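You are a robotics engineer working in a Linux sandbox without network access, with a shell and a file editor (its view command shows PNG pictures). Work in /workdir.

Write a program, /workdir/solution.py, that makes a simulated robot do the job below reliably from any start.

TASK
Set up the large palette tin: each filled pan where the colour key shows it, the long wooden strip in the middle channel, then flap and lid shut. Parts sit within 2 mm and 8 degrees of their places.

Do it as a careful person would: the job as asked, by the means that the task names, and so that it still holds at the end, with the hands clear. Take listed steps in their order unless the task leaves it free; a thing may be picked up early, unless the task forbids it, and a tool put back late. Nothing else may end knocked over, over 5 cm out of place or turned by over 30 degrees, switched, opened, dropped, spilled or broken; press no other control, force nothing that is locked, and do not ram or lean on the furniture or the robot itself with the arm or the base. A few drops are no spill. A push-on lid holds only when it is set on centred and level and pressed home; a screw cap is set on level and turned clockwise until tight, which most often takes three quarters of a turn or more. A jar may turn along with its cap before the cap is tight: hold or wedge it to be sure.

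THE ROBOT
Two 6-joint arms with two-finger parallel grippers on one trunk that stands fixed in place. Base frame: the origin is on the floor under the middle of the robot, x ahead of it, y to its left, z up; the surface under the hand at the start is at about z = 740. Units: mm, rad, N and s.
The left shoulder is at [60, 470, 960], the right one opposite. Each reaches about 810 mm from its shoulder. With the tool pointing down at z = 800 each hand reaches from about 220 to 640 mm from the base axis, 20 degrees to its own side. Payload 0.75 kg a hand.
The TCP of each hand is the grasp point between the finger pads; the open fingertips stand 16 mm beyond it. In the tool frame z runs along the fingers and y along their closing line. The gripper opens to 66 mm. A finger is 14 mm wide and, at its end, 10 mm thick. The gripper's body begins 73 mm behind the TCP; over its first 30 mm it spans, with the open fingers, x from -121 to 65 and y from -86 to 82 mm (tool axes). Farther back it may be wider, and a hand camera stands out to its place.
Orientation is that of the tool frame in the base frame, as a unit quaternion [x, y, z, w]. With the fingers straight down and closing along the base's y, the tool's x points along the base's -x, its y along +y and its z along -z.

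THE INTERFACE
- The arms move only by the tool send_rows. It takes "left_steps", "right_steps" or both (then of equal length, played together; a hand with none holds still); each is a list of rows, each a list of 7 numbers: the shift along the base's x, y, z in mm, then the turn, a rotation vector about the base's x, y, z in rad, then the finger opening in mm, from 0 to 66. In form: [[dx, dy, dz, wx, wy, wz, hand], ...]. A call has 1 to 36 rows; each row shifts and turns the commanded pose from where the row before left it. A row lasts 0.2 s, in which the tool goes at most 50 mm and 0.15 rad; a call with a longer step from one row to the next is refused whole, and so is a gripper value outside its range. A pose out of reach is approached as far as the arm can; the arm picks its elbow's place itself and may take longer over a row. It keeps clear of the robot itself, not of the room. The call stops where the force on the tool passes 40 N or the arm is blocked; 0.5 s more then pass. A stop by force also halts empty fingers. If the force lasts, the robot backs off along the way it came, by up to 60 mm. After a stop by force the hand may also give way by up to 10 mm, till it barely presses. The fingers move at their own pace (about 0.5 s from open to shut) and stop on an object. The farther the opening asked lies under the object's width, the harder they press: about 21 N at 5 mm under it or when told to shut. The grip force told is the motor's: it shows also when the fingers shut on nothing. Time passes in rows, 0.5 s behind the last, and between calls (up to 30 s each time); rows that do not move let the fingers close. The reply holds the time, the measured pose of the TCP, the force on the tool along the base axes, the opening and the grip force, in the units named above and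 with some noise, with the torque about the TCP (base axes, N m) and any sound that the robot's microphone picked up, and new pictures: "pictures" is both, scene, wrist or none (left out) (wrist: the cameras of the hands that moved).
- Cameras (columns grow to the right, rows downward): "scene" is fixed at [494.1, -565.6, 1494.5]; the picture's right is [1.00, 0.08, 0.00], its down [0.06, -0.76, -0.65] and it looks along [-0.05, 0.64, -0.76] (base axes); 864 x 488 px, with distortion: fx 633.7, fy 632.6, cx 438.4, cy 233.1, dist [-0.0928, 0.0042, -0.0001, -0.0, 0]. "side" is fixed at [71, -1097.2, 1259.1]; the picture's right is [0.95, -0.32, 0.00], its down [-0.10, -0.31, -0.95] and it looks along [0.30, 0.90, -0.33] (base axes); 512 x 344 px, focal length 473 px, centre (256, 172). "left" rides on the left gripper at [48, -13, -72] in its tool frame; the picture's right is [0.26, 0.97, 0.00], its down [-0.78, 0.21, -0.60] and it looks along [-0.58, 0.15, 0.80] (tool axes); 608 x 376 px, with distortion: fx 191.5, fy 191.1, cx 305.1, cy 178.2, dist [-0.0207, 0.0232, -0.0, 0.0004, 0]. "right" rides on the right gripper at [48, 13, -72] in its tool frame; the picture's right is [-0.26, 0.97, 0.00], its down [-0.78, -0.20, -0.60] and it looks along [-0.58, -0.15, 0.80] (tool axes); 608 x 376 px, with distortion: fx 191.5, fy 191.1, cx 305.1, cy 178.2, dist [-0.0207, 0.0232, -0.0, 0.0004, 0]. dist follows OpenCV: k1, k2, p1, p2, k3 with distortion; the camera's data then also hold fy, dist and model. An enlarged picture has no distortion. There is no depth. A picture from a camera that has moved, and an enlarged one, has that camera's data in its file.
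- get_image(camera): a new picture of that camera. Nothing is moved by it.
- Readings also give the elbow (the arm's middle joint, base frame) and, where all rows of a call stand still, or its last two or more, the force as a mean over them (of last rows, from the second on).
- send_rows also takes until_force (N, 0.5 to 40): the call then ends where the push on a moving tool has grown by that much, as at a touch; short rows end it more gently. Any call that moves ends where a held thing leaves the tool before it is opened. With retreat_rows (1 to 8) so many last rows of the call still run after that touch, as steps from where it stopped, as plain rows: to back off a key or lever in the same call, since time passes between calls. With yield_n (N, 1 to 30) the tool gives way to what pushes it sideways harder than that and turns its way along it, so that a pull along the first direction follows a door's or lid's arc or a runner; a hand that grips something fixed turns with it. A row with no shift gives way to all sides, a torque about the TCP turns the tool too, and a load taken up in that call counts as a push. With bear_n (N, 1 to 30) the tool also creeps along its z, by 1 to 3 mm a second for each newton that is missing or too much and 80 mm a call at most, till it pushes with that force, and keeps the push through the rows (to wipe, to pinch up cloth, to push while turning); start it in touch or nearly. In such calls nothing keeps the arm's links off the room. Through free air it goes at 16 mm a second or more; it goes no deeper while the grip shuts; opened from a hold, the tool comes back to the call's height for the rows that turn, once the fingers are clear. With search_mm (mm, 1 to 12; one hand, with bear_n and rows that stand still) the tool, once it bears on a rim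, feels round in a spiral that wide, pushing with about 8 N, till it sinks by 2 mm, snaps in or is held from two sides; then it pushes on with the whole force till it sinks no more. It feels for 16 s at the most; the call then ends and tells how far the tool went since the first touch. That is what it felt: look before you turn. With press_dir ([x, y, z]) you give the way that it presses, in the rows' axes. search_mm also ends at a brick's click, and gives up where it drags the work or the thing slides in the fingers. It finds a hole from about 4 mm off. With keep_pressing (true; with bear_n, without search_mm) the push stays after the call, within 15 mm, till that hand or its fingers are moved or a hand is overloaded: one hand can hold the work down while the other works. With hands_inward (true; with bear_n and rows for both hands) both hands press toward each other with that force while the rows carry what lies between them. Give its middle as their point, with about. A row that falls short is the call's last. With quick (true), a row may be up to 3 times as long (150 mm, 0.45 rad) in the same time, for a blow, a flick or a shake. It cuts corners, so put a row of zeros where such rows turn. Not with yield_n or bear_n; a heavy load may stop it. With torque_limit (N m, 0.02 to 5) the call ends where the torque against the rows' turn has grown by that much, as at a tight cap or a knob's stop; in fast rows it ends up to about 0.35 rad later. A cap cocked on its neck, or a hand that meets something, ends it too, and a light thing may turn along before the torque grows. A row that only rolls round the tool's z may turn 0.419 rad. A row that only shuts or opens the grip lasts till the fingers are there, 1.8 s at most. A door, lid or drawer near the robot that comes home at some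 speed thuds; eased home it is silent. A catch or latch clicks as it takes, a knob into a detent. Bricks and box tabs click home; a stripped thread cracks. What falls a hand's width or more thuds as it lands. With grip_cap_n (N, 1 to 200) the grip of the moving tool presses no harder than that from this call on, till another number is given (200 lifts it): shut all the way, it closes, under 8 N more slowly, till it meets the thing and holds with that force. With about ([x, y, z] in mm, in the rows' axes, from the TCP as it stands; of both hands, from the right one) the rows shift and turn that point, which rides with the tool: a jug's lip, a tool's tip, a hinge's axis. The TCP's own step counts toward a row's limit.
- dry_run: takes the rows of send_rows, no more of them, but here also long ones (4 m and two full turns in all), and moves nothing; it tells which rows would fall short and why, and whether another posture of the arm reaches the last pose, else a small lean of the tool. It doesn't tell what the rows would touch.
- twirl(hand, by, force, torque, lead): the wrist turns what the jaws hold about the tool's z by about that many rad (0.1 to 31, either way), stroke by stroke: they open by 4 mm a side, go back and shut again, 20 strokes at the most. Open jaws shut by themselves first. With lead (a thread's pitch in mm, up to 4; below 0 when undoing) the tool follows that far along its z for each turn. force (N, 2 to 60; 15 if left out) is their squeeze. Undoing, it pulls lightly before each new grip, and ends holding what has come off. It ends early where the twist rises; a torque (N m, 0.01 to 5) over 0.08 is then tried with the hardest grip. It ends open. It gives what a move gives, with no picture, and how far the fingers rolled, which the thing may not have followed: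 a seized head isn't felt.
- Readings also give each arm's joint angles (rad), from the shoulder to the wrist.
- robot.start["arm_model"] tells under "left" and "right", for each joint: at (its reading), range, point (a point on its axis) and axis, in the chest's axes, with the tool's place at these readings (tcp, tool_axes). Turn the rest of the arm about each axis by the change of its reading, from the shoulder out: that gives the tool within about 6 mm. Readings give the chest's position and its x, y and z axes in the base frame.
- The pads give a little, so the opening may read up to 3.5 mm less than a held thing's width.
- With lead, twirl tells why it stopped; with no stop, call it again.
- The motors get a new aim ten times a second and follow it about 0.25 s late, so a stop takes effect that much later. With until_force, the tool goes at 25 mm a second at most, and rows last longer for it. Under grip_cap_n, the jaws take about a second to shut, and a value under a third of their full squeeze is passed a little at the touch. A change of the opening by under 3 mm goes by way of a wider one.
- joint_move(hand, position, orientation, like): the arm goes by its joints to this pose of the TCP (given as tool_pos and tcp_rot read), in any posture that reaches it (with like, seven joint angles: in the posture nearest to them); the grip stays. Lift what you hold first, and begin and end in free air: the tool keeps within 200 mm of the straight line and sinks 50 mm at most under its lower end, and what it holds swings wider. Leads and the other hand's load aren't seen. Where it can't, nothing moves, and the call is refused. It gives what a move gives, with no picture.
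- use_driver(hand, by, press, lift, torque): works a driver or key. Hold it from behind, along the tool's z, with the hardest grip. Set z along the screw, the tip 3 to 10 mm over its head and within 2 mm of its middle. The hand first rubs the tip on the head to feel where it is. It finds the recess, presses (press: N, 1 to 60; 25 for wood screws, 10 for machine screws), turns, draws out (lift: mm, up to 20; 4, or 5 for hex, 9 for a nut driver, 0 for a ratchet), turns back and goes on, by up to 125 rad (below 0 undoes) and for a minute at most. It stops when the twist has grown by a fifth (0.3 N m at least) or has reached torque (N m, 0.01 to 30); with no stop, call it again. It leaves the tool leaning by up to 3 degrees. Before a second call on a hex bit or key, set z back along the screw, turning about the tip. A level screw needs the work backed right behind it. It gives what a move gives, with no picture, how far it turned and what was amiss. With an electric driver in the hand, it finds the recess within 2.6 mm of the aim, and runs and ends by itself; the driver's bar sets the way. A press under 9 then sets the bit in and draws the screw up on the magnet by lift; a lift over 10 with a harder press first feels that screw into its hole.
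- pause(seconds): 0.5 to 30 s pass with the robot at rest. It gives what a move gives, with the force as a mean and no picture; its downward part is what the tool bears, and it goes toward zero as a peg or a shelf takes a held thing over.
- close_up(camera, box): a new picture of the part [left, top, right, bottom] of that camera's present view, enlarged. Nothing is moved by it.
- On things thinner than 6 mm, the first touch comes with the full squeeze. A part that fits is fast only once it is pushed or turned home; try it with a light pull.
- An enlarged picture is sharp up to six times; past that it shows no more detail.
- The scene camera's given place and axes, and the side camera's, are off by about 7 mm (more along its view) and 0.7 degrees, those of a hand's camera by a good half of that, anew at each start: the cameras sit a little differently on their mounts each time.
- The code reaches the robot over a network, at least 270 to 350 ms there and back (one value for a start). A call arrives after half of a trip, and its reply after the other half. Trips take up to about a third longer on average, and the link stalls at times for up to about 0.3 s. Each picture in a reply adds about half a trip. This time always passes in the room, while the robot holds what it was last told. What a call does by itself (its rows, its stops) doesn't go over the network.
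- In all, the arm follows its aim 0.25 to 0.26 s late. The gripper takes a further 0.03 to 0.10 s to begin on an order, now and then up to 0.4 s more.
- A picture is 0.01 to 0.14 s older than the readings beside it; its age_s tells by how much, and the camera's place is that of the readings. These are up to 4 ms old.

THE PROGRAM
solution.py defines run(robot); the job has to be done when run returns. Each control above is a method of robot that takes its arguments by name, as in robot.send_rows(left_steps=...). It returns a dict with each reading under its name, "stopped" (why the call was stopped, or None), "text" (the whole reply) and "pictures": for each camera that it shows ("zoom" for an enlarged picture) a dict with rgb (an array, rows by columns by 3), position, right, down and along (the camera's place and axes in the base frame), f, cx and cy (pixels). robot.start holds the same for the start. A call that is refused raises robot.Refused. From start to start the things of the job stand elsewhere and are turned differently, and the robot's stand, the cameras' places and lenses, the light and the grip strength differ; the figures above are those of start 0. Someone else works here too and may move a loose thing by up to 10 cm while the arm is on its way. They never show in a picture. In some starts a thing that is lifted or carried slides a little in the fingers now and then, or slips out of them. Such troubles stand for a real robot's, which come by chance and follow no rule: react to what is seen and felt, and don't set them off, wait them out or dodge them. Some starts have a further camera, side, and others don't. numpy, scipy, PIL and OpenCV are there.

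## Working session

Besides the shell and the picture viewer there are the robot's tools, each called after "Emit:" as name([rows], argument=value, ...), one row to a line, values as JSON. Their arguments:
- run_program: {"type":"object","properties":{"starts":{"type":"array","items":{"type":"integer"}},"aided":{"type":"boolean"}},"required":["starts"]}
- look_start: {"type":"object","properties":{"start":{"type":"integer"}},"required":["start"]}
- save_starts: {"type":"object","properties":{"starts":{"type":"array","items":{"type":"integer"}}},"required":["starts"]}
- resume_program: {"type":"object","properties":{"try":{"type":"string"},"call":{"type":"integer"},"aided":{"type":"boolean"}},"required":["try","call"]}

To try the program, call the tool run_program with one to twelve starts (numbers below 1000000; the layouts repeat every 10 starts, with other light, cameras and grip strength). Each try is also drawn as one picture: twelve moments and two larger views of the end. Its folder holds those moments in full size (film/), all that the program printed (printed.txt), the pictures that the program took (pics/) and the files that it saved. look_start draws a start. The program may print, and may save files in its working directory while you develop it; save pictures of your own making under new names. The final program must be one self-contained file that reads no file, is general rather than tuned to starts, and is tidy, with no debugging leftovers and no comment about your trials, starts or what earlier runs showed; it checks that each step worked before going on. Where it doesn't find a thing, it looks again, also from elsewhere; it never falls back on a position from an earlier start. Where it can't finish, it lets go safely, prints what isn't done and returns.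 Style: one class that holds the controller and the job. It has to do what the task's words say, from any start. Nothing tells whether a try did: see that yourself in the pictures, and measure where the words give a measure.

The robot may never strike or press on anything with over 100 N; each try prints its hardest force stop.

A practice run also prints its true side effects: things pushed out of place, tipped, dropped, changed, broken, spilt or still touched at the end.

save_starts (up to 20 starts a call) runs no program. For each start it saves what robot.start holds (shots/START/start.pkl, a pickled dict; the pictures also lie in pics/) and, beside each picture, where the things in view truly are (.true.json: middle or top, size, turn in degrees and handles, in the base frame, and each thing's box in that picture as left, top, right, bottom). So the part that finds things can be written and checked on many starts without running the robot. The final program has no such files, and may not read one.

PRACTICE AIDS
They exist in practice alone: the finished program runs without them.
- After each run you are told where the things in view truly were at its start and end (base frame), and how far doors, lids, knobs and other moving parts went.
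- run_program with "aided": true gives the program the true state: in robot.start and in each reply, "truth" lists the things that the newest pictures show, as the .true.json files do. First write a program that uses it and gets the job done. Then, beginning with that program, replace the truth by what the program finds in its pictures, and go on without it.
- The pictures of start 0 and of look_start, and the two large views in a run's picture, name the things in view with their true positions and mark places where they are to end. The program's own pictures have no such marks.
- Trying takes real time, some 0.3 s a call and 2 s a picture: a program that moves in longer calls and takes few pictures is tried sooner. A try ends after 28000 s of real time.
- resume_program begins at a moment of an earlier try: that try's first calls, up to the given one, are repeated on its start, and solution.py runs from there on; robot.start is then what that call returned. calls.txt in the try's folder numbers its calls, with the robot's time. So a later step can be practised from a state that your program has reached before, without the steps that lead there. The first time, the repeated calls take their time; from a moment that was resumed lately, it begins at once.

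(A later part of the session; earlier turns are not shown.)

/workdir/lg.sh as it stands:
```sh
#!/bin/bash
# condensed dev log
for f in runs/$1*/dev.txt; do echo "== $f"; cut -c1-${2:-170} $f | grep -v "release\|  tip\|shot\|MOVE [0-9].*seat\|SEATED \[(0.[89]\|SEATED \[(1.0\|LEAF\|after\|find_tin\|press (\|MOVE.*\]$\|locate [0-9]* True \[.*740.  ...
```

Emit:
run_program(starts=[138,131,132,136,139,148])

```text
start 138: the program ran to its end; ended at 1613 s after 640 calls; force stops 0; side effects: none; picture: runs/036_start138/film.png
truly, at the start (base frame, mm): large palette tin middle [427.0, -39.0, 748.0], turned -177.0 degrees; filled pan middle [374.0, 121.0, 745.0], turned 163.0 degrees; filled pan middle [296.0, -251.0, 745.0], turned 2.0 degrees; filled pan middle [583.0, 13.0, 745.0], turned 82.0 degrees; filled pan middle [256.0, -191.0, 745.0], turned -131.0 degrees; filled pan middle [446.0, -208.0, 745.0], turned -77.0 degrees; filled pan middle [599.0, -68.0, 745.0], turned -96.0 degrees; filled pan middle [289.0, -38.0, 745.0], turned 91.0 degrees; filled pan middle [535.0, -154.0, 745.0], turned -124.0 degrees; filled pan middle [586.0, -169.0, 745.0], turned -66.0 degrees; filled pan middle [365.0, -228.0, 745.0], turned 36.0 degrees; filled pan middle [309.0, -134.0, 745.0], turned -123.0 degrees; filled pan middle [249.0, -129.0, 745.0], turned 170.0 degrees; filled pan middle [322.0, 125.0, 745.0], turned 58.0 degrees; long wooden strip middle [500.0, 89.0, 745.0], turned -23.0 degrees; large tin lid middle [433.0, -144.0, 750.0], turned to 179.4 degrees (shut 0.0, open 180.0)
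truly, at the end (base frame, mm): large palette tin middle [435.0, -35.0, 748.0], turned 176.0 degrees; filled pan middle [498.0, -64.0, 748.0], turned -4.0 degrees; filled pan middle [477.0, -63.0, 748.0], turned 176.0 degrees; filled pan middle [455.0, -61.0, 748.0], turned 176.0 degrees; filled pan middle [433.0, -60.0, 748.0], turned 176.0 degrees; filled pan middle [412.0, -58.0, 748.0], turned -4.0 degrees; filled pan middle [390.0, -57.0, 748.0], turned -4.0 degrees; filled pan middle [501.0, -14.0, 748.0], turned -4.0 degrees; filled pan middle [480.0, -12.0, 748.0], turned -4.0 degrees; filled pan middle [458.0, -11.0, 748.0], turned -4.0 degrees; filled pan middle [437.0, -9.0, 748.0], turned 176.0 degrees; filled pan middle [415.0, -8.0, 748.0], turned -4.0 degrees; filled pan middle [394.0, -6.0, 748.0], turned -4.0 degrees; filled pan middle [372.0, -5.0, 748.0], turned -4.0 degrees; long wooden strip middle [435.0, -35.0, 748.0], turned -4.0 degrees; thumb nut middle [295.0, -353.0, 746.0], turned -90.0 degrees
truly, parts that move: large tin lid turns from 0 (shut) to 180 (open) degrees: 179.4 at the start, -0 to 180 on the way, -0 at the end; large tin flap turns from 0 (shut) to 180 (open) degrees: 180 at the start, -0 to 180 on the way, -0 at the end

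start 131: the program ran to its end; ended at 1560 s after 659 calls; force stops 0; side effects: none; picture: runs/036_start131/film.png
truly, at the start (base frame, mm): large palette tin middle [441.0, -44.0, 748.0], turned -92.0 degrees; filled pan middle [294.0, 110.0, 745.0], turned 21.0 degrees; filled pan middle [405.0, -226.0, 745.0], turned -54.0 degrees; filled pan middle [351.0, 126.0, 745.0], turned 15.0 degrees; filled pan middle [245.0, -230.0, 745.0], turned 121.0 degrees; filled pan middle [552.0, -144.0, 745.0], turned -86.0 degrees; filled pan middle [511.0, -222.0, 745.0], turned -52.0 degrees; filled pan middle [268.0, -1.0, 745.0], turned -105.0 degrees; filled pan middle [320.0, 36.0, 745.0], turned -84.0 degrees; filled pan middle [305.0, -96.0, 745.0], turned 161.0 degrees; filled pan middle [390.0, -165.0, 745.0], turned -177.0 degrees; filled pan middle [520.0, 145.0, 745.0], turned 134.0 degrees; filled pan middle [338.0, -154.0, 745.0], turned 113.0 degrees; filled pan middle [452.0, 112.0, 745.0], turned 77.0 degrees; long wooden strip middle [490.0, 68.0, 745.0], turned -3.0 degrees; large tin flap middle [344.0, -41.0, 757.0], turned to 180.0 degrees (shut 0.0, open 180.0)
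truly, at the end (base frame, mm): large palette tin middle [443.0, -43.0, 748.0], turned -94.0 degrees; filled pan middle [472.0, 20.0, 748.0], turned -94.0 degrees; filled pan middle [471.0, -2.0, 748.0], turned 87.0 degrees; filled pan middle [469.0, -23.0, 748.0], turned 86.0 degrees; filled pan middle [468.0, -44.0, 748.0], turned -94.0 degrees; filled pan middle [466.0, -66.0, 748.0], turned -94.0 degrees; filled pan middle [464.0, -88.0, 748.0], turned 86.0 degrees; filled pan middle [421.0, 23.0, 748.0], turned 86.0 degrees; filled pan middle [421.0, 2.0, 748.0], turned 86.0 degrees; filled pan middle [419.0, -19.0, 748.0], turned 87.0 degrees; filled pan middle [418.0, -41.0, 748.0], turned -94.0 degrees; filled pan middle [417.0, -63.0, 748.0], turned 86.0 degrees; filled pan middle [414.0, -84.0, 748.0], turned 86.0 degrees; filled pan middle [414.0, -106.0, 748.0], turned 86.0 degrees; long wooden strip middle [443.0, -43.0, 748.0], turned -94.0 degrees; thumb nut middle [295.0, -353.0, 746.0], turned -90.0 degrees
truly, parts that move: large tin flap turns from 0 (shut) to 180 (open) degrees: 180 at the start, -0 to 180 on the way, -0 at the end; large tin lid turns from 0 (shut) to 180 (open) degrees: 180 at the start, -0 to 180 on the way, -0 at the end

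start 132: the program ran to its end; ended at 1225 s after 545 calls; force stops 0; side effects: none; picture: runs/036_start132/film.png
truly, at the start (base frame, mm): large palette tin middle [424.0, -168.0, 748.0], turned -89.0 degrees; filled pan middle [344.0, -22.0, 745.0], turned 112.0 degrees; filled pan middle [370.0, -296.0, 745.0], turned -70.0 degrees; filled pan middle [277.0, 28.0, 745.0], turned 69.0 degrees; filled pan middle [303.0, -272.0, 745.0], turned -88.0 degrees; filled pan middle [459.0, -327.0, 745.0], turned -68.0 degrees; filled pan middle [570.0, -327.0, 745.0], turned 132.0 degrees; filled pan middle [247.0, -24.0, 745.0], turned -73.0 degrees; filled pan middle [391.0, 34.0, 745.0], turned 9.0 degrees; filled pan middle [591.0, -279.0, 745.0], turned 180.0 degrees; filled pan middle [310.0, -323.0, 745.0], turned -91.0 degrees; filled pan middle [259.0, -226.0, 745.0], turned 137.0 degrees; filled pan middle [475.0, 42.0, 745.0], turned -135.0 degrees; filled pan middle [540.0, -274.0, 745.0], turned 102.0 degrees; filled pan middle [586.0, 7.0, 745.0], turned 8.0 degrees; long wooden strip middle [495.0, -44.0, 745.0], turned 5.0 degrees
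truly, at the end (base frame, mm): large palette tin middle [428.0, -157.0, 748.0], turned -91.0 degrees; filled pan middle [455.0, -92.0, 748.0], turned 89.0 degrees; filled pan middle [454.0, -114.0, 748.0], turned -91.0 degrees; filled pan middle [454.0, -136.0, 748.0], turned 89.0 degrees; filled pan middle [453.0, -157.0, 748.0], turned -91.0 degrees; filled pan middle [453.0, -179.0, 748.0], turned -91.0 degrees; filled pan middle [453.0, -200.0, 748.0], turned 89.0 degrees; filled pan middle [452.0, -222.0, 748.0], turned 89.0 degrees; filled pan middle [404.0, -92.0, 748.0], turned 89.0 degrees; filled pan middle [404.0, -113.0, 748.0], turned 89.0 degrees; filled pan middle [404.0, -135.0, 748.0], turned -91.0 degrees; filled pan middle [403.0, -157.0, 748.0], turned 89.0 degrees; filled pan middle [403.0, -178.0, 748.0], turned -91.0 degrees; filled pan middle [403.0, -200.0, 748.0], turned 89.0 degrees; filled pan middle [402.0, -221.0, 748.0], turned -91.0 degrees; long wooden strip middle [428.0, -157.0, 748.0], turned -91.0 degrees

start 136: the program ran to its end; ended at 1552 s after 641 calls; force stops 0; side effects: none; picture: runs/036_start136/film.png
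truly, at the start (base frame, mm): large palette tin middle [442.0, 56.0, 748.0], turned -95.0 degrees; filled pan middle [277.0, 28.0, 745.0], turned -87.0 degrees; filled pan middle [278.0, -75.0, 745.0], turned -13.0 degrees; filled pan middle [566.0, 209.0, 745.0], turned -47.0 degrees; filled pan middle [322.0, 142.0, 745.0], turned -12.0 degrees; filled pan middle [339.0, -20.0, 745.0], turned -119.0 degrees; filled pan middle [385.0, -74.0, 745.0], turned 21.0 degrees; filled pan middle [451.0, 228.0, 745.0], turned -34.0 degrees; filled pan middle [312.0, 220.0, 745.0], turned -101.0 degrees; filled pan middle [386.0, 229.0, 745.0], turned 47.0 degrees; filled pan middle [451.0, -101.0, 745.0], turned 121.0 degrees; filled pan middle [330.0, -124.0, 745.0], turned -117.0 degrees; filled pan middle [508.0, -105.0, 745.0], turned -161.0 degrees; filled pan middle [389.0, -143.0, 745.0], turned -63.0 degrees; filled pan middle [559.0, -71.0, 745.0], turned 62.0 degrees; long wooden strip middle [451.0, 171.0, 745.0], turned 2.0 degrees
truly, at the end (base frame, mm): large palette tin middle [444.0, 53.0, 748.0], turned -93.0 degrees; filled pan middle [474.0, 116.0, 748.0], turned -93.0 degrees; filled pan middle [472.0, 94.0, 748.0], turned 87.0 degrees; filled pan middle [471.0, 73.0, 748.0], turned -93.0 degrees; filled pan middle [470.0, 51.0, 748.0], turned 87.0 degrees; filled pan middle [468.0, 30.0, 748.0], turned -93.0 degrees; filled pan middle [467.0, 8.0, 748.0], turned 87.0 degrees; filled pan middle [465.0, -13.0, 748.0], turned 87.0 degrees; filled pan middle [424.0, 119.0, 748.0], turned -93.0 degrees; filled pan middle [422.0, 98.0, 748.0], turned 87.0 degrees; filled pan middle [420.0, 76.0, 748.0], turned 87.0 degrees; filled pan middle [419.0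, 54.0, 748.0], turned -93.0 degrees; filled pan middle [419.0, 32.0, 748.0], turned -93.0 degrees; filled pan middle [417.0, 11.0, 748.0], turned 87.0 degrees; filled pan middle [415.0, -10.0, 748.0], turned 87.0 degrees; long wooden strip middle [445.0, 52.0, 748.0], turned -93.0 degrees

start 139: the program ran to its end; ended at 1575 s after 627 calls; force stops 0; side effects: none; picture: runs/036_start139/film.png
truly, at the start (base frame, mm): large palette tin middle [412.0, -53.0, 748.0], turned -91.0 degrees; filled pan middle [271.0, 55.0, 745.0], turned -98.0 degrees; filled pan middle [596.0, -188.0, 745.0], turned 167.0 degrees; filled pan middle [477.0, 142.0, 745.0], turned -92.0 degrees; filled pan middle [353.0, -200.0, 745.0], turned -68.0 degrees; filled pan middle [587.0, -19.0, 745.0], turned -1.0 degrees; filled pan middle [347.0, 157.0, 745.0], turned 88.0 degrees; filled pan middle [253.0, -8.0, 745.0], turned 35.0 degrees; filled pan middle [411.0, -198.0, 745.0], turned -86.0 degrees; filled pan middle [289.0, -169.0, 745.0], turned 158.0 degrees; filled pan middle [476.0, -183.0, 745.0], turned 20.0 degrees; filled pan middle [529.0, -178.0, 745.0], turned 89.0 degrees; filled pan middle [591.0, 120.0, 745.0], turned -59.0 degrees; long wooden strip middle [507.0, 70.0, 745.0], turned -3.0 degrees; large tin flap middle [315.0, -50.0, 757.0], turned to 180.0 degrees (shut 0.0, open 180.0); thumb nut middle [295.0, -297.0, 746.0], turned -90.0 degrees
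truly, at the end (base frame, mm): large palette tin middle [416.0, -47.0, 748.0], turned -93.0 degrees; filled pan middle [445.0, 16.0, 748.0], turned 87.0 degrees; filled pan middle [443.0, -6.0, 748.0], turned -93.0 degrees; filled pan middle [442.0, -27.0, 748.0], turned -93.0 degrees; filled pan middle [441.0, -48.0, 748.0], turned 87.0 degrees; filled pan middle [440.0, -70.0, 748.0], turned -94.0 degrees; filled pan middle [438.0, -92.0, 748.0], turned 86.0 degrees; filled pan middle [437.0, -113.0, 748.0], turned 87.0 degrees; filled pan middle [395.0, 19.0, 748.0], turned 87.0 degrees; filled pan middle [394.0, -3.0, 748.0], turned -93.0 degrees; filled pan middle [393.0, -24.0, 748.0], turned -93.0 degrees; filled pan middle [391.0, -46.0, 748.0], turned -93.0 degrees; filled pan middle [390.0, -67.0, 748.0], turned -93.0 degrees; filled pan middle [389.0, -89.0, 748.0], turned 87.0 degrees; filled pan middle [387.0, -110.0, 748.0], turned -94.0 degrees; long wooden strip middle [416.0, -48.0, 748.0], turned -93.0 degrees
truly, parts that move: large tin flap turns from 0 (shut) to 180 (open) degrees: 180 at the start, 93.8 to 180 on the way, 180 at the end; large tin lid turns from 0 (shut) to 180 (open) degrees: 180 at the start, 82.5 to 180 on the way, 82.5 at the end

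start 148: the program ran to its end; ended at 1692 s after 658 calls; force stops 0; side effects: none; picture: runs/036_start148/film.png
truly, at the start (base frame, mm): large palette tin middle [427.0, -39.0, 748.0], turned -177.0 degrees; filled pan middle [374.0, 121.0, 745.0], turned 163.0 degrees; filled pan middle [296.0, -251.0, 745.0], turned 2.0 degrees; filled pan middle [583.0, 12.0, 745.0], turned 82.0 degrees; filled pan middle [256.0, -191.0, 745.0], turned -131.0 degrees; filled pan middle [446.0, -208.0, 745.0], turned -77.0 degrees; filled pan middle [599.0, -69.0, 745.0], turned -96.0 degrees; filled pan middle [359.0, 60.0, 745.0], turned 49.0 degrees; filled pan middle [289.0, -38.0, 745.0], turned 91.0 degrees; filled pan middle [535.0, -154.0, 745.0], turned -124.0 degrees; filled pan middle [586.0, -169.0, 745.0], turned -66.0 degrees; filled pan middle [365.0, -228.0, 745.0], turned 36.0 degrees; filled pan middle [309.0, -134.0, 745.0], turned -123.0 degrees; filled pan middle [249.0, -129.0, 745.0], turned 169.0 degrees; filled pan middle [323.0, 125.0, 745.0], turned 58.0 degrees; long wooden strip middle [500.0, 89.0, 745.0], turned -23.0 degrees
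truly, at the end (base frame, mm): large palette tin middle [428.0, -37.0, 748.0], turned 178.0 degrees; filled pan middle [492.0, -65.0, 748.0], turned 178.0 degrees; filled pan middle [471.0, -64.0, 748.0], turned 178.0 degrees; filled pan middle [449.0, -63.0, 748.0], turned 178.0 degrees; filled pan middle [428.0, -62.0, 748.0], turned 178.0 degrees; filled pan middle [406.0, -61.0, 748.0], turned -2.0 degrees; filled pan middle [385.0, -61.0, 748.0], turned -2.0 degrees; filled pan middle [363.0, -61.0, 748.0], turned 178.0 degrees; filled pan middle [494.0, -15.0, 748.0], turned -2.0 degrees; filled pan middle [473.0, -14.0, 748.0], turned 178.0 degrees; filled pan middle [451.0, -13.0, 748.0], turned -2.0 degrees; filled pan middle [429.0, -12.0, 748.0], turned 178.0 degrees; filled pan middle [408.0, -12.0, 748.0], turned -2.0 degrees; filled pan middle [386.0, -11.0, 748.0], turned -2.0 degrees; filled pan middle [364.0, -11.0, 748.0], turned -2.0 degrees; long wooden strip middle [428.0, -37.0, 748.0], turned -2.0 degrees
```

```bash
cd /workdir; ./lg.sh 036 200 | tail -120; ls runs/036_start139
```

```text
[1369s #570] DRAG strip [441.5  54.6 744.9] ('left', 0, 0.12) c 0.1 [-0.2 -9.1  0. ]
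[1401s #583] ALL_SIT True
[1443s #598]   NEW STAND [441.9  53.9  -3.2] [0.  1.7]
[1443s #598]   see_leaf flap 86 (0.93, 262)
  ~ call 605 ['heard: thud']
[1467s #608]   see_leaf flap 180 (0.92, 265)
[1504s #622]   see_leaf lid 94 (1.0, 120)
  ~ call 629 ['heard: click']
The tin is filled and shut.
[1551s #641] DONE
== runs/036_start138/dev.txt
[8s #4]   NEW STAND [423.5 -35.2 -88.1] 0
[123s #50] SURVEY 13 [9, 6, 4, 2, 0, 8, 12, 10, 5, 3, 1, 'strip', 7] foot 634.0 dt [4, 4, 4, 9, 13, 9, 6, 11, 4, 4, 3, False, 2]
[144s #59]   hold [-0.3 -0.4  2.1] [ 3.  14.8  3.7]
[151s #63]   hold [-3.8  0.   0. ] [ 0.3 -8.1 -0.2]
[181s #77]   locate 6 True [ 1.9 -0.6  2.6] [ 0.1 -9.6  0.6] [(1.0, 172)]
[181s #77] DRAG 6 [362.3 -19.4 744.9] ('right', 0, 0) c 0.0 [0.7 8.5 0. ]
[209s #85]   NEW STAND [430.6 -33.9 -88.3] [2.  5.2]
[244s #101]   hold [0.3 0.4 0.8] [ 1.9 -7.5  1. ]
[262s #109]   NEW STAND [424.7 -34.9 -87.2] [-5.8  0.1]
[341s #144]   hold [0.3 0.8 1.4] [ 3.3 -6.   1.1]
[370s #156]   pick failed 30.8
[822s #333]   hold [-0.2  1.   2.7] [ 4.6 -2.9  0.5]
[880s #357]   NEW STAND [426.2 -35.2 -90.2] [ 3.5 -0.6]
[880s #357]   see_leaf flap 85 (0.96, 274)
[937s #381] SURVEY 4 ['strip', 13, 7, 11] foot 634.0 dt [False, 5, 10, 5]
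[946s #383]   refit [0.7 0.  0.1] [(0.71, 112)]
[968s #390]   hold [ 0.7 -0.6  3.5] [-1.3 -0.1  0.5]
[990s #398]   locate strip True [311.  -19.8 740. ] [(0.87, 365)]
[1006s #400]   pick failed 31.0
[1138s #445]   see_leaf flap 0 (1.0, 191)
[1260s #500]   hold [0.7 0.5 3.1] [ 2.2 -0.2 -0.3]
[1292s #514] MOVE strip [311.  -19.8 740. ] right w 15.0 lean 0 x 30 gap 27.0 c 1.1 seat
[1298s #516]   refit [-0.4  0.1 -0.2] [(0.63, 97)]
[1315s #524]   hold [0.1 3.  0.2] [-3.3 -0.  -1.2]
[1340s #535]   hold [-0.1  6.2 -0. ] [ 0.   0.  -0.1]
[1367s #547]   hold [-0.   9.8  0. ] [ 0.  0. -0.]
[1412s #567]   locate strip True [0.4 8.2 3. ] [ 2.   1.1 -0.2] [(0.89, 327)]
[1412s #567] DRAG strip [436.8 -35.3 745.3] ('right', 6, 0.12) c 0.1 [-14.8   0.7   0. ]
[1447s #581] ALL_SIT True
[1487s #595]   NEW STAND [430.7 -35.2 -92.6] [ 2.5 -0.9]
[1487s #595]   see_leaf flap 84 (1.0, 189)
  ~ call 601 ['heard: thud']
[1521s #606]   NEW STAND [437.9 -36.2 -92.3] [ 8.1 -1. ]
[1521s #606]   see_leaf flap 180 (0.97, 283)
[1561s #620]   see_leaf lid 90 (0.98, 129)
[1572s #624]   NEW STAND [435.2 -34.5 -94. ] [-3.3  2.2]
  ~ call 628 ['heard: click']
The tin is filled and shut.
[1612s #640] DONE
== runs/036_start139/dev.txt
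[8s #4]   NEW STAND [396.3 -52.5  -1.6] 0
[118s #50] SURVEY 13 [9, 5, 7, 'strip', 8, 2, 3, 11, 4, 6, 13, 1, 12] foot 626.0 dt [11, 1, 7, False, 3, 4, 7, 3, 7, 6, 6, 13, 9]
[141s #59]   hold [ 0.4 -0.3 -1. ] [-1.2 -4.  -0.3]
[202s #85]   hold [ 1.9 -0.1 -2.2] [ 0.7 -0.3  0.1]
[229s #97]   pick failed 30.7
[286s #122]   refit None [(0.95, 311)]
[286s #122]   pick failed 30.7
[293s #126]   locate 3 False False [(0.27, 60)]
[347s #145] SURVEY 10 [7, 'strip', 8, 11, 6, 4, 13, 3, 1, 12] foot 626.0 dt [6, False, 4, 3, 6, 7, 7, 7, 12, 9]
[359s #148]   pick failed 30.7
[526s #221]   hold [ 0.3  2.7 -2.5] [11.7 -0.9 -0.1]
[600s #251]   hold [ 0.9 -0.2  0.2] [-1.4 -8.4 -0.4]
[617s #258]   locate 7 True SEATED [(0.71, 232)]
[773s #321] DRAG 12 [581.1 -21.7 740. ] ('right', 2, 0.55) c 1.9 [  0. -90.   0.]
[837s #344]   hold [-0.4  0.7 -0.6] [ 5.4  3.1 -0.3]
[904s #371]   NEW STAND [407.3 -52.3  -2.5] [-0.2  2.2]
[904s #371]   see_leaf flap 86 (0.96, 277)
[961s #396] SURVEY 4 [1, 10, 0, 'strip'] foot 626.0 dt [13, 1, 15, False]
[1056s #428]   travel failed [336.5  81.3 843.8]
[1159s #458]   see_leaf flap 0 (0.96, 272)
[1306s #521] MOVE strip [501.8  67.7 740. ] left w 15.0 lean -14 x 37 gap 27.0 c 1.5 seat
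[1362s #542]   locate strip True [-0.1  2.2  2.3] [ 2.1 -2.9  0.3] [(0.87, 321)]
[1362s #542] DRAG strip [407.4 -51.3 744.6] ('right', 0, 0) c 0.0 [-0.8 -8.8  0. ]
[1440s #572] ALL_SIT True
[1481s #586]   see_leaf flap 180 (0.96, 272)
[1529s #606]   see_leaf lid 180 (0.59, 110)
Stopped: the lid's catch was not heard to take
The tin is filled and shut.
[1574s #627] DONE
== runs/036_start148/dev.txt
[8s #4]   NEW STAND [421.6 -42.  -88. ] 0
[125s #50] SURVEY 14 [9, 8, 0, 2, 6, 12, 4, 10, 3, 5, 1, 'strip', 7, 11] foot 634.0 dt [8, 5, 5, 8, 3, 10, 2, 8, 5, 4, 2, False, 6, 6]
[154s #60]   hold [-1.1  0.9  1.3] [ 4.3 -4.2 -0.3]
[237s #97]   NEW STAND [425.3 -39.1 -86.3] [-3.1 -1. ]
[328s #134]   tin not seen (0.7, 93)
[331s #137]   hold [-0.2  0.4  1.1] [ 1.9 -4.9  0.5]
[336s #139]   tin not seen (0.71, 91)
[345s #144]   tin not seen (0.7, 83)
[371s #154]   pick failed 31.0
[409s #167]   tin not seen (0.59, 95)
[412s #170]   hold [-0.3  0.5  1. ] [ 2.3 -4.1  0.6]
[530s #219]   hold [-0.8  0.8  0.8] [ 3.4 -4.5  0.9]
[659s #274]   locate 11 True [ 0.2 -2.8  2.9] [-17.1  -0.1   1.3] [(0.98, 323)]
[659s #274] DRAG 11 [399.8 -66.8 745.2] ('right', 0, 0) c 0.0 [9.5 1.2 0. ]
[688s #282]   NEW STAND [425.2 -37.5 -86.2] [2.8 2.4]
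[1069s #419]   hold [0.1 1.  1.9] [ 4.4 -4.6  0.8]
[1124s #442]   NEW STAND [426.9 -38.2 -87.9] [ 2.1 -0.6]
[1124s #442]   see_leaf flap 84 (0.96, 269)
[1179s #466] SURVEY 2 [13, 'strip'] foot 634.0 dt [5, False]
[1227s #479]   travel failed [308.6 -30.4 836.2]
[1277s #493]   hold [ 0.  -0.8  3.1] [-0.4 -0.  -0.3]
[1300s #502]   locate strip True [277.5 -87.1 740. ] [(0.97, 464)]
[1326s #511]   see_leaf flap 0 (1.0, 187)
[1379s #533] MOVE strip [277.5 -87.1 740. ] right w 15.0 lean 0 x 30 gap 27.0 c 1.1 seat
[1475s #574] ALL_SIT True
[1506s #587]   see_leaf flap 84 (0.96, 277)
[1517s #591]   NEW STAND [430.1 -37.6 -89.4] [ 2.2 -0.1]
  ~ call 593 ['heard: thud']
[1537s #598]   see_leaf flap 180 (1.0, 198)
  !! call 606 send_rows stopped in row 17 (left hand): the held thing left the tool; the commanded pose is now the measured one time: 1558.9 | left_tool_pos: [342.3, -100.2, 829.4] | left_tcp_rot: [0.
[1571s #612]   see_leaf lid 0 (0.99, 127)
[1579s #615]   NEW STAND [433.  -39.3 -90.5] [-0.2 -0.9]
  !! call 620 send_rows stopped in row 13 (left hand): the held thing left the tool; the commanded pose is now the measured one time: 1593.1 | left_tool_pos: [342.0, -121.7, 799.7] | left_tcp_rot: [0.
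[1605s #626]   see_leaf lid 0 (0.99, 125)
[1613s #629]   NEW STAND [430.1 -39.4 -91. ] [-3.  -0.4]
[1639s #638]   see_leaf lid 92 (0.93, 117)
  ~ call 646 ['heard: click']
The tin is filled and shut.
[1691s #658] DONE
calls.txt
dev.txt
film
film.png
log.pkl
pics
printed.txt
solution.py
```

View /workdir/runs/036_start139/film.png

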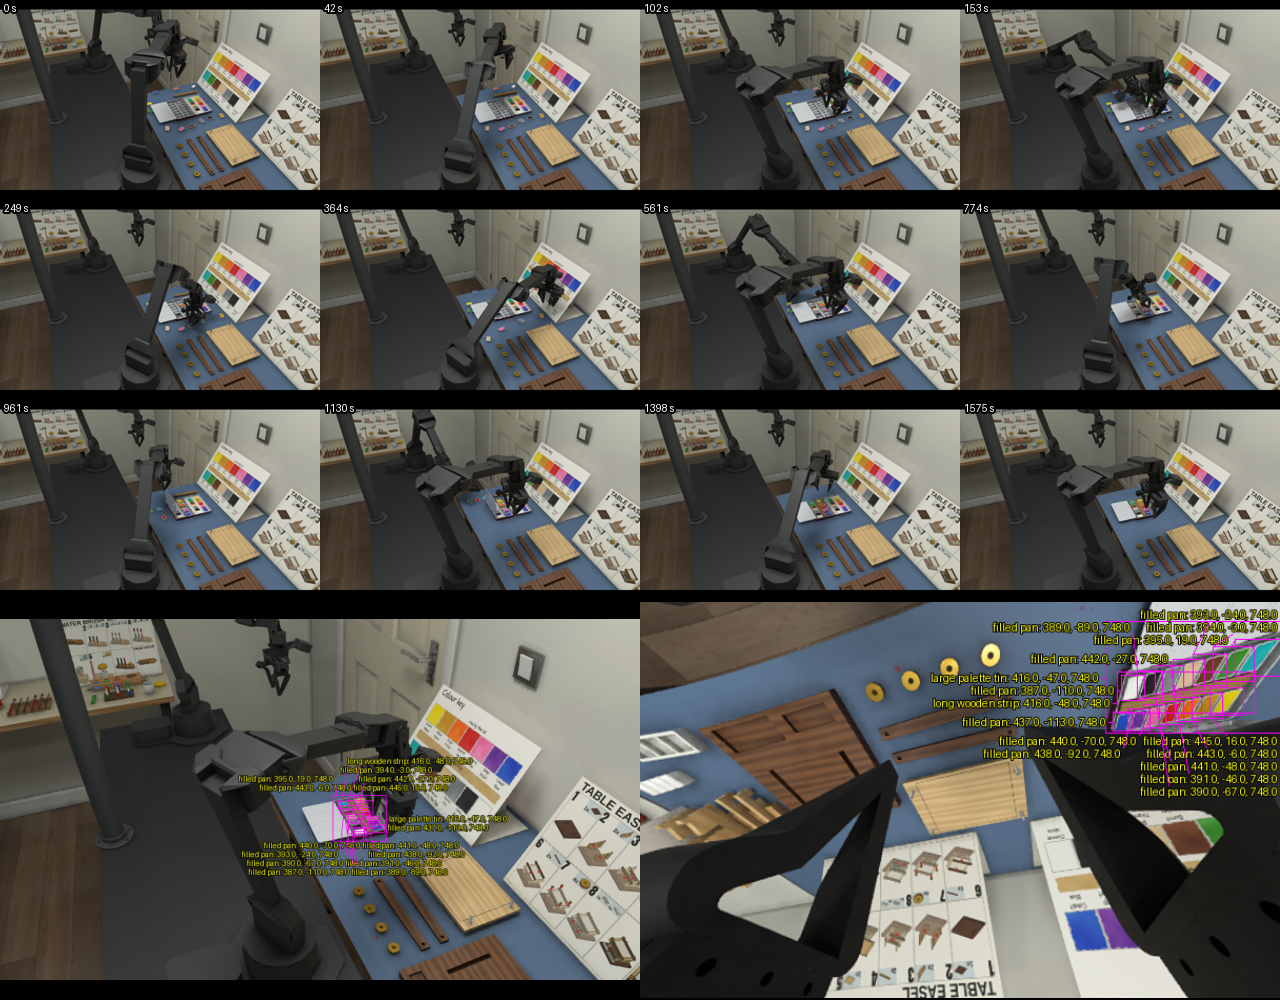

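```bash
cd /workdir; cat runs/036_start139/printed.txt; tail -40 runs/036_start139/dev.txt; cat src/p8_leaves.py
```

```text
[1230s #489]   hold [ 1.2  0.2 -0.2] [ 1.2 -3.4  0.8]
[1238s #493]   release [-0.3 -0.8  9.3] [-1.1  2.2 -0.7]
[1250s #499]   locate 10 True SEATED [(0.92, 302)]
[1250s #499] MOVE 0 [373.7  73.1 740. ] left w 19.0 lean 0 x 0 gap 31.0 c 1.8 seat
[1283s #511]   hold [ 1.2 -0.  -0.6] [-0.1 -2.  -0.1]
[1291s #515]   release [ 0.8 -0.1 11.8] [-1.2 -0.2  0.2]
[1306s #521]   locate 0 True SEATED [(0.92, 301)]
[1306s #521] MOVE strip [501.8  67.7 740. ] left w 15.0 lean -14 x 37 gap 27.0 c 1.5 seat
[1347s #536]   release [-0.6  1.3  7. ] [0.  0.3 0.2]
[1362s #542]   locate strip True [-0.1  2.2  2.3] [ 2.1 -2.9  0.3] [(0.87, 321)]
[1362s #542] DRAG strip [407.4 -51.3 744.6] ('right', 0, 0) c 0.0 [-0.8 -8.8  0. ]
[1362s #542]   press ('right', 0, 0) 4.0
[1382s #547]   tip [ 0.2 -3.4 14. ] [7.8, 10.4, -0.7]
[1393s #552]   locate strip True SEATED [(0.96, 325)]
[1412s #560]   locate 9 True SEATED [(0.89, 291)]
[1422s #564]   locate 8 True SEATED [(0.97, 319)]
[1431s #568]   locate 7 True SEATED [(0.87, 286)]
[1440s #572]   locate 10 True SEATED [(0.93, 306)]
[1440s #572] ALL_SIT True
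[1440s #573]    shot []
[1463s #580] LEAF left c 0.2 {'side': 1, 'radius': 70, 'flip': 1, 'roll': 1, 'axis': [0.0, -0.69, -0.72], 'cost': 0.0, 'name': ('flap', True, 1, 70)} [  1.3 -13.2   1. ] 56.2 F 0.2
[1468s #581]    after 56.2 0.0
[1468s #582]    shot []
[1481s #586]   see_leaf flap 180 (0.96, 272)
[1481s #587]    shot []
[1506s #596] LEAF right c 0.2 {'side': -1, 'radius': 80, 'heading': 0, 'first': 0.1, 'last': 1.3, 'lean': 0, 'cost': 0.0, 'name': ('lid', True, -1, 80)} [-1.1  0.2 -1.3] 0.9 F 32.9
[1511s #597]    after 2.0 3.3
[1511s #598]    shot []
[1529s #606]   see_leaf lid 180 (0.59, 110)
[1529s #607]    shot []
[1529s #607]   press ('right', 1, 0) 4.0
[1541s #611]   tip [-24.7  -2.8  20.2] [3.6, 3.8, -2.8]
[1543s #612]   press ('right', 1, 0) 8.0
[1552s #616]   tip [-24.5  -0.8  15.1] [2.9, 3.6, -2.3]
[1554s #617]   press ('right', 1, 0) 12.0
[1563s #621]   tip [-24.3   0.5  13.4] [0.5, 0.5, 8.2]
Stopped: the lid's catch was not heard to take
The tin is filled and shut.
[1574s #627]    shot []
[1574s #627] DONE

    # ---- The flap and the lid ---------------------------------------------------------------------

    def leaf_plan(self, name, hand, steps):
        """A hand's way through these steps (leaf's angle, pose in the tin's frame, gap), with its cost.

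        The first and the last step lie clear of the leaf. There is no plan if the arm can't follow them all,
        or if the hand would touch anything but the leaf.
        """
        tin, other = self.tin(), "lid" if name == "flap" else "flap"
        fixed = moved(tin, (TIN_BODY, self.leaf_box(other))) + [part_box(t.pose, t.half) for t in self.loose]
        path = np.array([self.motors_for(hand, tin @ local) for _, local, _ in steps])
        if len(path) < 4 or not in_range(path) or np.abs(np.diff(path, axis=0)).max() > 0.7:
            return None
        for angle, local, gap in steps:
            if not (self.room_clear(tin @ local, gap, LOW_BODY + 4) and self.things_clear(tin @ local, gap, fixed, 0.5)
                    and body_clear(local, [self.leaf_box(name, angle)])):
                return None
        return SimpleNamespace(hand=hand, steps=steps, cost=max(awkwardness(q) for q in path))

    def best_leaf_plan(self, name, ways, steps_of):
        """The plainest plan among these ways to handle a leaf."""
        best = None
        for way in ways:
            way.name = (name, self.angle[name] == 0, way.side, way.radius)
            way.cost += self.attempts[way.name]
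        for way in sorted(ways, key=lambda way: way.cost):
            if best is not None and way.cost >= best.cost:
                break
            steps = steps_of(way)
            for plan in filter(None, (self.leaf_plan(name, hand, steps) for hand in HANDS)):
                if best is None or plan.cost + way.cost < best.cost:
                    best, plan.cost, plan.way = plan, plan.cost + way.cost, way
        if best is None:
            raise RuntimeError(f"neither hand can swing the {name}")
        return best

    def straddling(self, name, end):
        """The plan to swing a leaf to an angle, its side edge lying on the lower of the open fingers.

        From lying open, the leaf has room under it for a fingertip alone. So the hand leans far, and crowds
        the edge as it goes, lest that creep off.
        """
        raising = self.angle[name] == 0

        def steps_of(way):
            steps, depth = [], 26.0
            for angle in np.linspace(self.angle[name], end, round(abs(end - self.angle[name]) / 0.1) + 2):
                resting = 1 if raising else min(1, abs(angle - np.pi / 2) / 0.45)
                while depth > 5:
                    t, gap = straddle(name, way, angle, depth, 56 * raising, resting)
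                    fingers = finger_boxes(t, gap)
                    if (gap <= OPEN and min(corners(box)[:, 2].min() for box in fingers[:2]) > 1
                            and separation(fingers, [TIN_BODY]) > 1.5):
                        steps.append((angle, shifted(t, (0, -way.side * 8 * angle * raising, 0)), gap))
                        break
                    depth -= 0.6 if depth < 14 else 2
            return steps and [clear_of(way, *steps[0]), *steps, clear_of(way, *steps[-1])]

        def clear_of(way, angle, t, gap):
            aside = shifted(t, (0, 14 * way.side, -6 * (angle > np.pi / 2)))
            return angle, drawn_back(t, 52) if abs(angle - np.pi / 2) < 1 else aside, gap

        leans = (0.76, 0.68, 0.6) if raising else (0.58, 0.5, 0.7)
        ways = [SimpleNamespace(side=side, radius=radius, flip=flip, roll=roll,
                                axis=unit((np.tan(skew), -side * np.sin(lean), -np.cos(lean))),
                                cost=abs(radius - 70) / 40 + 2 * (1 - roll) + 2 * abs(skew) + 8 * abs(lean - leans[0]))
                for side, radius, flip, roll, skew, lean in product(
                    (1, -1), (70, 82, 56, 42), (1, -1), (1, 0.7), (0, 0.2, -0.2, 0.4, -0.4), leans)]
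        return self.best_leaf_plan(name, ways, steps_of)

    def pinching(self):
        """The plan to raise the lid by its side wall, for it lies too low to get a finger under it."""
        def steps_of(way):
            steps = [(u * UPRIGHT, pinch(way, u * UPRIGHT, way.first + u * (way.last - way.first)), 16)
                     for u in np.linspace(0, 1, 18)]
            return steps[:1] + steps + [(UPRIGHT, drawn_back(steps[-1][1], 30), 22)]

        ways = [SimpleNamespace(side=side, radius=radius, heading=heading, first=first, last=last, lean=lean,
                                cost=abs(radius - 80) / 15 + 2 * abs(first - 0.1) + 2 * abs(last - 1.3) + 5 * lean)
                for side, radius, heading, first, last, lean in product(
                    (1, -1), (80, 62, 45), (0, np.pi), (0.1, 0.3, 0.5, 0.7), (1.3, 1.15, 0.95, 0.8),
                    (0, 0.15, 0.3, 0.42))]
        return self.best_leaf_plan("lid", ways, steps_of)

    def approach(self, plan, height):
        """Take a hand to this height over where its plan starts, and check the tin's place from there.

        Returns whether it got there and the tin still stands where the plan has it.
        """
        start = self.step_pose(plan, 0)
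        self.attempts[plan.way.name] += 1
        if not self.travel(plan.hand, shifted(start, height * UP)):
            return False
        self.see_tin(self.view_of(plan.hand, square(self.tool(plan.hand) @ pose(position=FINGERTIP), 90, 110)))
        return np.linalg.norm((self.step_pose(plan, 0) - start)[:3, 3]) < 8

    def step_pose(self, plan, index):
        return self.tin() @ plan.steps[index][1]

    def play(self, plan, gaps):
        """Swing the leaf as a plan says, with or without the gaps of its steps. Returns whether the arm went freely."""
        steps = plan.steps[1:-1]
        path = [self.motors_for(plan.hand, self.tin() @ local) for _, local, _ in steps]
        return self.follow(plan.hand, path, 3, [gap for _, _, gap in steps] if gaps else ())

    def raise_leaf(self, name):
        """Stand a leaf up: the flap on a finger, the lid in a pinch so light that it can turn. Returns the hand."""
        plan = self.pinching() if name == "lid" else self.straddling(name, UPRIGHT)
        hand = plan.hand
        self.gap[hand] = plan.steps[0][2]
        if not self.approach(plan, 36):
            return hand
        if not self.reach_down(hand, self.step_pose(plan, 0), 12, 1.5):
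            self.rise(hand)
            return hand
        if name == "flap":
            self.go(hand, self.step_pose(plan, 1), step=3)
        else:
            self.set_gap(hand, 0, grip_cap_n=2)
        swung = self.play(plan, gaps=False)
        self.set_gap(hand, OPEN if name == "flap" else plan.steps[-1][2], grip_cap_n=200)
        self.angle[name] = UPRIGHT
        if swung:
            self.go(hand, self.step_pose(plan, -1), step=6)
        return hand

    def lower_leaf(self, name, end):
        """Ease a standing leaf down between the open fingers, to lie open or shut. Returns the hand."""
        plan = self.straddling(name, end)
        hand = plan.hand
        self.gap[hand] = 56
        if self.approach(plan, 0) and self.go(hand, self.step_pose(plan, 1), step=8):
            if self.play(plan, gaps=True):
                self.go(hand, self.step_pose(plan, -1), step=1.5)
            self.angle[name] = end
            self.rise(hand)
        return hand

    def leaf_angle(self, view, tin, name):
        """A leaf's angle, as a view along its hinge shows it."""
        edges = LEAF_EDGES[name, 0.0]
        if share_met(view, tin, edges[np.abs(edges[:, 0, 0]) > 60]) > 0.4:
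            return 0.0
        if name == "flap" and share_met(view, tin, LEAF_EDGES[name, SHUT]) > share_met(view, tin, self.tray_edges()):
            return SHUT
        return standing_angle(view, tin, name)

    def see_leaf(self, hand, name):
        """Note where the tin is and at what angle a leaf is. A lid that hides the flap from all sides is shut."""
        self.angle[name], tin = UPRIGHT, self.tin()
        middle = tin @ pose(position=(0.3 * LEAVES[name].hinge[0], 0, 30))
        bearing = self.bearing(hand, middle[:3, 3])
        along = bearing + wrap(yaw_of(tin) + np.pi / 2 - bearing, np.pi)
        for distance, turn in ((310, 0), (380, 0.3), (380, -0.3)):
            if self.look_from(hand, middle[:3, 3] + 20 * rz(along)[:, 0], distance, along + turn, 0.35):
                view = self.view_of(hand, square(middle, 0.45 * distance, 0.35 * distance), margin=3)
                seen = self.see_tin(view, search=True)
                if seen is not None:
                    self.angle[name] = self.leaf_angle(view, seen, name)
                    return
        if name == "flap":
            raise RuntimeError("the flap could not be made out")
        self.angle[name] = SHUT

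    def set_leaf(self, name, goal):
        """Bring a leaf to lie open, to stand or to lie shut."""
        for _ in range(8):
            if abs(self.angle[name] - goal) < 0.75:
                return
            if self.angle[name] == SHUT:
                break
            hand = self.raise_leaf(name) if self.angle[name] == 0 else self.lower_leaf(name, goal)
            if name == "lid" and self.clicked:
                self.angle[name] = SHUT
            else:
                self.see_leaf(hand, name)
        raise RuntimeError(f"the {name} could not be swung")

    def press_lid(self):
        """Press the shut lid home near its free edge, and harder as long as its catch hasn't been heard."""
        point = apply(self.tin() @ swing("lid", SHUT), (LEAVES["lid"].high[0] - 28, 0, LEAVES["lid"].low[2]))
        touch = self.touch(point, np.zeros(3), 0.0, [])
        for depth in (PRESS, 2 * PRESS, 3 * PRESS) if touch else ():
            self.press(touch, depth)
            if self.clicked:
                return
        raise RuntimeError("the lid's catch was not heard to take")
```

```bash
cd /workdir; cat src/p9_job.py; sed -n '570,630p' runs/036_start139/calls.txt | cut -c1-160; cat t61.py
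```

```text
    # ---- The job ----------------------------------------------------------------------------------

    def due(self):
        """The known parts whose turn it is: the pans, and the strip once they are all in."""
        pans_in = all(place in self.seated for place in self.key)
        return [thing for thing in self.loose if thing.place is not None and self.attempts[thing.place] < 20
                and (thing.half == PAN or pans_in)]

    def under_flap(self, thing):
        _, low, high = self.leaf_box("flap", 0)
        return on_table(thing.pose) and separation([part_box(thing.pose, thing.half)],
                                                   [(self.tin(), low * (1, 1, 0), high)]) < 6

    def next_move(self):
        """The next part to handle and its move, or None. What lies astray in the tin comes first."""
        fallen = [thing for thing in self.due() if tumbled(thing.pose)]
        due = [thing for thing in self.due() if not tumbled(thing.pose)]
        astray = [thing for thing in due if not on_table(thing.pose)]
        in_the_open = [thing for thing in due if not self.under_flap(thing)]
        waiting = [part_box(thing.pose, thing.half) for thing in in_the_open if thing.half == PAN]
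        in_the_way = [thing for thing in self.loose if thing.half == STRIP and self.attempts[thing.place] < 3
                      and waiting and separation([part_box(thing.pose, STRIP)], waiting) < 14]
        for things, plan in ((astray, self.homing_move), (astray, self.seating_move), (astray, self.relay_move),
                             (astray, self.freeing_move), (fallen, self.righting_move), (due, self.seating_move),
                             (due, self.relay_move), (in_the_way, self.relay_move),
                             (in_the_open + in_the_way, self.freeing_move)):
            moves = []
            for thing in things:
                move = plan(thing)
                if move is not None:
                    moves.append((thing, move))
                    if move.cost < 2.5:
                        break
            if moves:
                return min(moves, key=lambda pair: pair[1].cost)
        return None

    def carry_out(self, thing, move):
        """Make a move, and see where the part has come to lie. If it takes many, something unseen may be in the way."""
        self.attempts.update((thing.place, move.name))
        move.action(thing, move)
        self.follow_up(move.hand, thing)
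        if thing.place not in self.seated and self.attempts[thing.place] % 4 == 0:
            self.survey()

    def follow_up(self, hand, thing):
        """Find a part where it should be, or else wherever it is."""
        self.forget(thing)
        local, inside = apply(inverse(self.tin()), thing.pose[:3, 3]), self.in_tin(thing.pose)
        found = self.locate(hand, thing, thing.pose[:3, 3])
        if inside and not found:
            self.find_tin(hand)
            found = self.locate(hand, thing, apply(self.tin(), local))
        if not found:
            self.survey()
            self.search_for(thing)

    def search_for(self, thing):
        """Look closely for a missing part: at white things on the table, in the tin and on its leaves."""
        on_tin = apply(self.tin(), list(product((0, -97, 105), (-40, 40), [0])))
        for point in chain(self.white_spots() if thing.half == PAN else (), on_tin):
            if self.known(thing.place) or self.locate(self.nearest(point), thing, point):
                return

    def search_everywhere(self):
        """Look farther out on the table, and on the tin, for the parts that are missing."""
        self.survey(lanes=(260, 90))
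        for place in SEATS:
            half = STRIP if place == "strip" else PAN
            self.search_for(SimpleNamespace(place=place, half=half, tint=self.key.get(place, 0), pose=np.eye(4)))

    def clear_under_flap(self):
        """Stand the flap up, move what lies under it out into the open, and lay it back."""
        if all(map(self.known, SEATS)) and not any(map(self.under_flap, self.loose)):
            return
        self.set_leaf("flap", UPRIGHT)
        self.survey()
        for _ in range(12):
            covered = [thing for thing in self.loose if thing.place is not None and self.under_flap(thing)]
            moves = ((thing, plan(thing)) for plan in (self.relay_move, self.freeing_move) for thing in covered)
            choice = next((pair for pair in moves if pair[1] is not None), None)
            if choice is None:
                break
            self.carry_out(*choice)
        self.set_leaf("flap", 0.0)

    def all_sit(self):
        """Whether every part is in its place, by a fresh look at them all."""
        if len(self.seated) == len(SEATS):
            hand = self.nearest(self.tin()[:3, 3])
            views = self.two_views(hand, apply(self.tin(), (0, 0, 14)), 85)
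            for thing in list(self.seated.values()):
                thing.pose = self.seat(thing.place)
                if not views or self.fit_seated(views, thing).share < 0.75:
                    self.follow_up(hand, thing)
        return len(self.seated) == len(SEATS)

    def fill(self):
        """Put the pans and then the strip into the tin."""
        remedies = [self.clear_under_flap, self.search_everywhere] * 3
        while not self.all_sit():
            choice = self.next_move()
            if choice is not None:
                self.carry_out(*choice)
            elif remedies:
                remedies.pop(0)()
            else:
                raise RuntimeError("some parts could not be found or seated")

    def prepare(self):
        """Calibrate both arms, read the key and find the parts."""
        for hand in HANDS:
            self.anchor(hand, PARKED[hand])
        for hand in HANDS:
            self.calibrate(hand)
        self.read_key()
        self.survey()

    def shut(self):
        """Shut the flap and then the lid."""
        self.set_leaf("flap", SHUT)
        self.clicked = False
        self.set_leaf("lid", SHUT)
        self.press_lid()

    def undone(self):
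        """What is still to do, in words."""
        left = [f"pan {place + 1} of the key is not in its place" for place in range(len(SLOTS))
                if place not in self.seated]
        left += [] if "strip" in self.seated else ["the strip is not in its channel"]
        return left + [f"the {name} is not shut" for name in LEAVES if self.angle[name] != SHUT]

    def leave(self):
        """Set down what is held, and take both hands clear."""
        for hand in sorted(HANDS, key=self.parked):
            if self.held[hand] is not None:
                self.put_aside(hand)
            self.set_gap(hand, OPEN, grip_cap_n=200)
            self.park(hand)

    def work(self):
        """Do the job, or as much of it as can be done, and tell what is left."""
        for steps in ((self.prepare, self.fill, self.shut), (self.leave,)):
            try:
                for step in steps:
                    step()
            except (RuntimeError, self.robot.Refused) as trouble:
                print("Stopped:", trouble)
        print("Not done: " + "; ".join(self.undone()) if self.undone() else "The tin is filled and shut.")


def run(robot):
    PaletteJob(robot).work()
570 1435.9 s close_up
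571 1440.3 s send_rows
572 1440.7 s close_up
573 1442.2 s close_up
574 1446.8 s send_rows
575 1451.7 s send_rows
576 1452.1 s close_up
577 1455.4 s send_rows
578 1457.9 s send_rows
579 1460.2 s send_rows
580 1462.7 s send_rows
581 1468.2 s send_rows
582 1468.6 s close_up
583 1470.1 s send_rows
584 1473.2 s send_rows
585 1480.9 s send_rows
586 1481.3 s close_up
587 1482.0 s close_up
588 1486.3 s send_rows
589 1490.6 s send_rows
590 1491.0 s close_up
591 1494.0 s send_rows
592 1496.6 s send_rows
593 1499.0 s send_rows
594 1501.5 s send_rows
595 1503.8 s send_rows
596 1505.8 s send_rows
597 1511.0 s send_rows
598 1511.4 s close_up
599 1513.1 s send_rows
600 1515.3 s send_rows
601 1522.5 s send_rows
602 1522.8 s close_up
603 1525.7 s send_rows
604 1526.0 s close_up
605 1529.1 s send_rows
606 1529.5 s close_up
607 1530.5 s close_up
608 1534.5 s send_rows
609 1537.0 s send_rows
610 1539.1 s send_rows
611 1540.8 s send_rows
612 1543.4 s send_rows
613 1545.0 s send_rows
614 1547.5 s send_rows
615 1549.9 s send_rows
616 1551.6 s send_rows
617 1554.1 s send_rows
618 1556.0 s send_rows
619 1558.5 s send_rows
620 1561.4 s send_rows
621 1562.9 s send_rows
622 1565.6 s send_rows
623 1567.1 s send_rows
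624 1571.3 s send_rows
625 1572.5 s send_rows
626 1573.8 s send_rows
627 1574.3 s close_up
from off import *
run=sys.argv[1]; ns=list(map(int,sys.argv[2:]))
job,L=openrun(run); ims=[]
for i,l in enumerate(L):
    if l['n'] in ns:
        v=getview(job,l,0,True); im=bgr(v); cv2.putText(im,str(l['n']),(5,20),0,.7,(0,255,255),2); ims.append(im)
        if l['held']:
            tool=job.tool(l['hand'],l['motors']); h=l['held']['half']
            dots(im,v,placed(tool@l['held']['hold'],outline(*h,.5,10,3)),1,(0,255,0),16)
            if L[i+1]['held']: dots(im,v,placed(tool@L[i+1]['held']['hold'],outline(*h,.5,10,3)),1,(0,0,255),16)
tile(ims,2)
```

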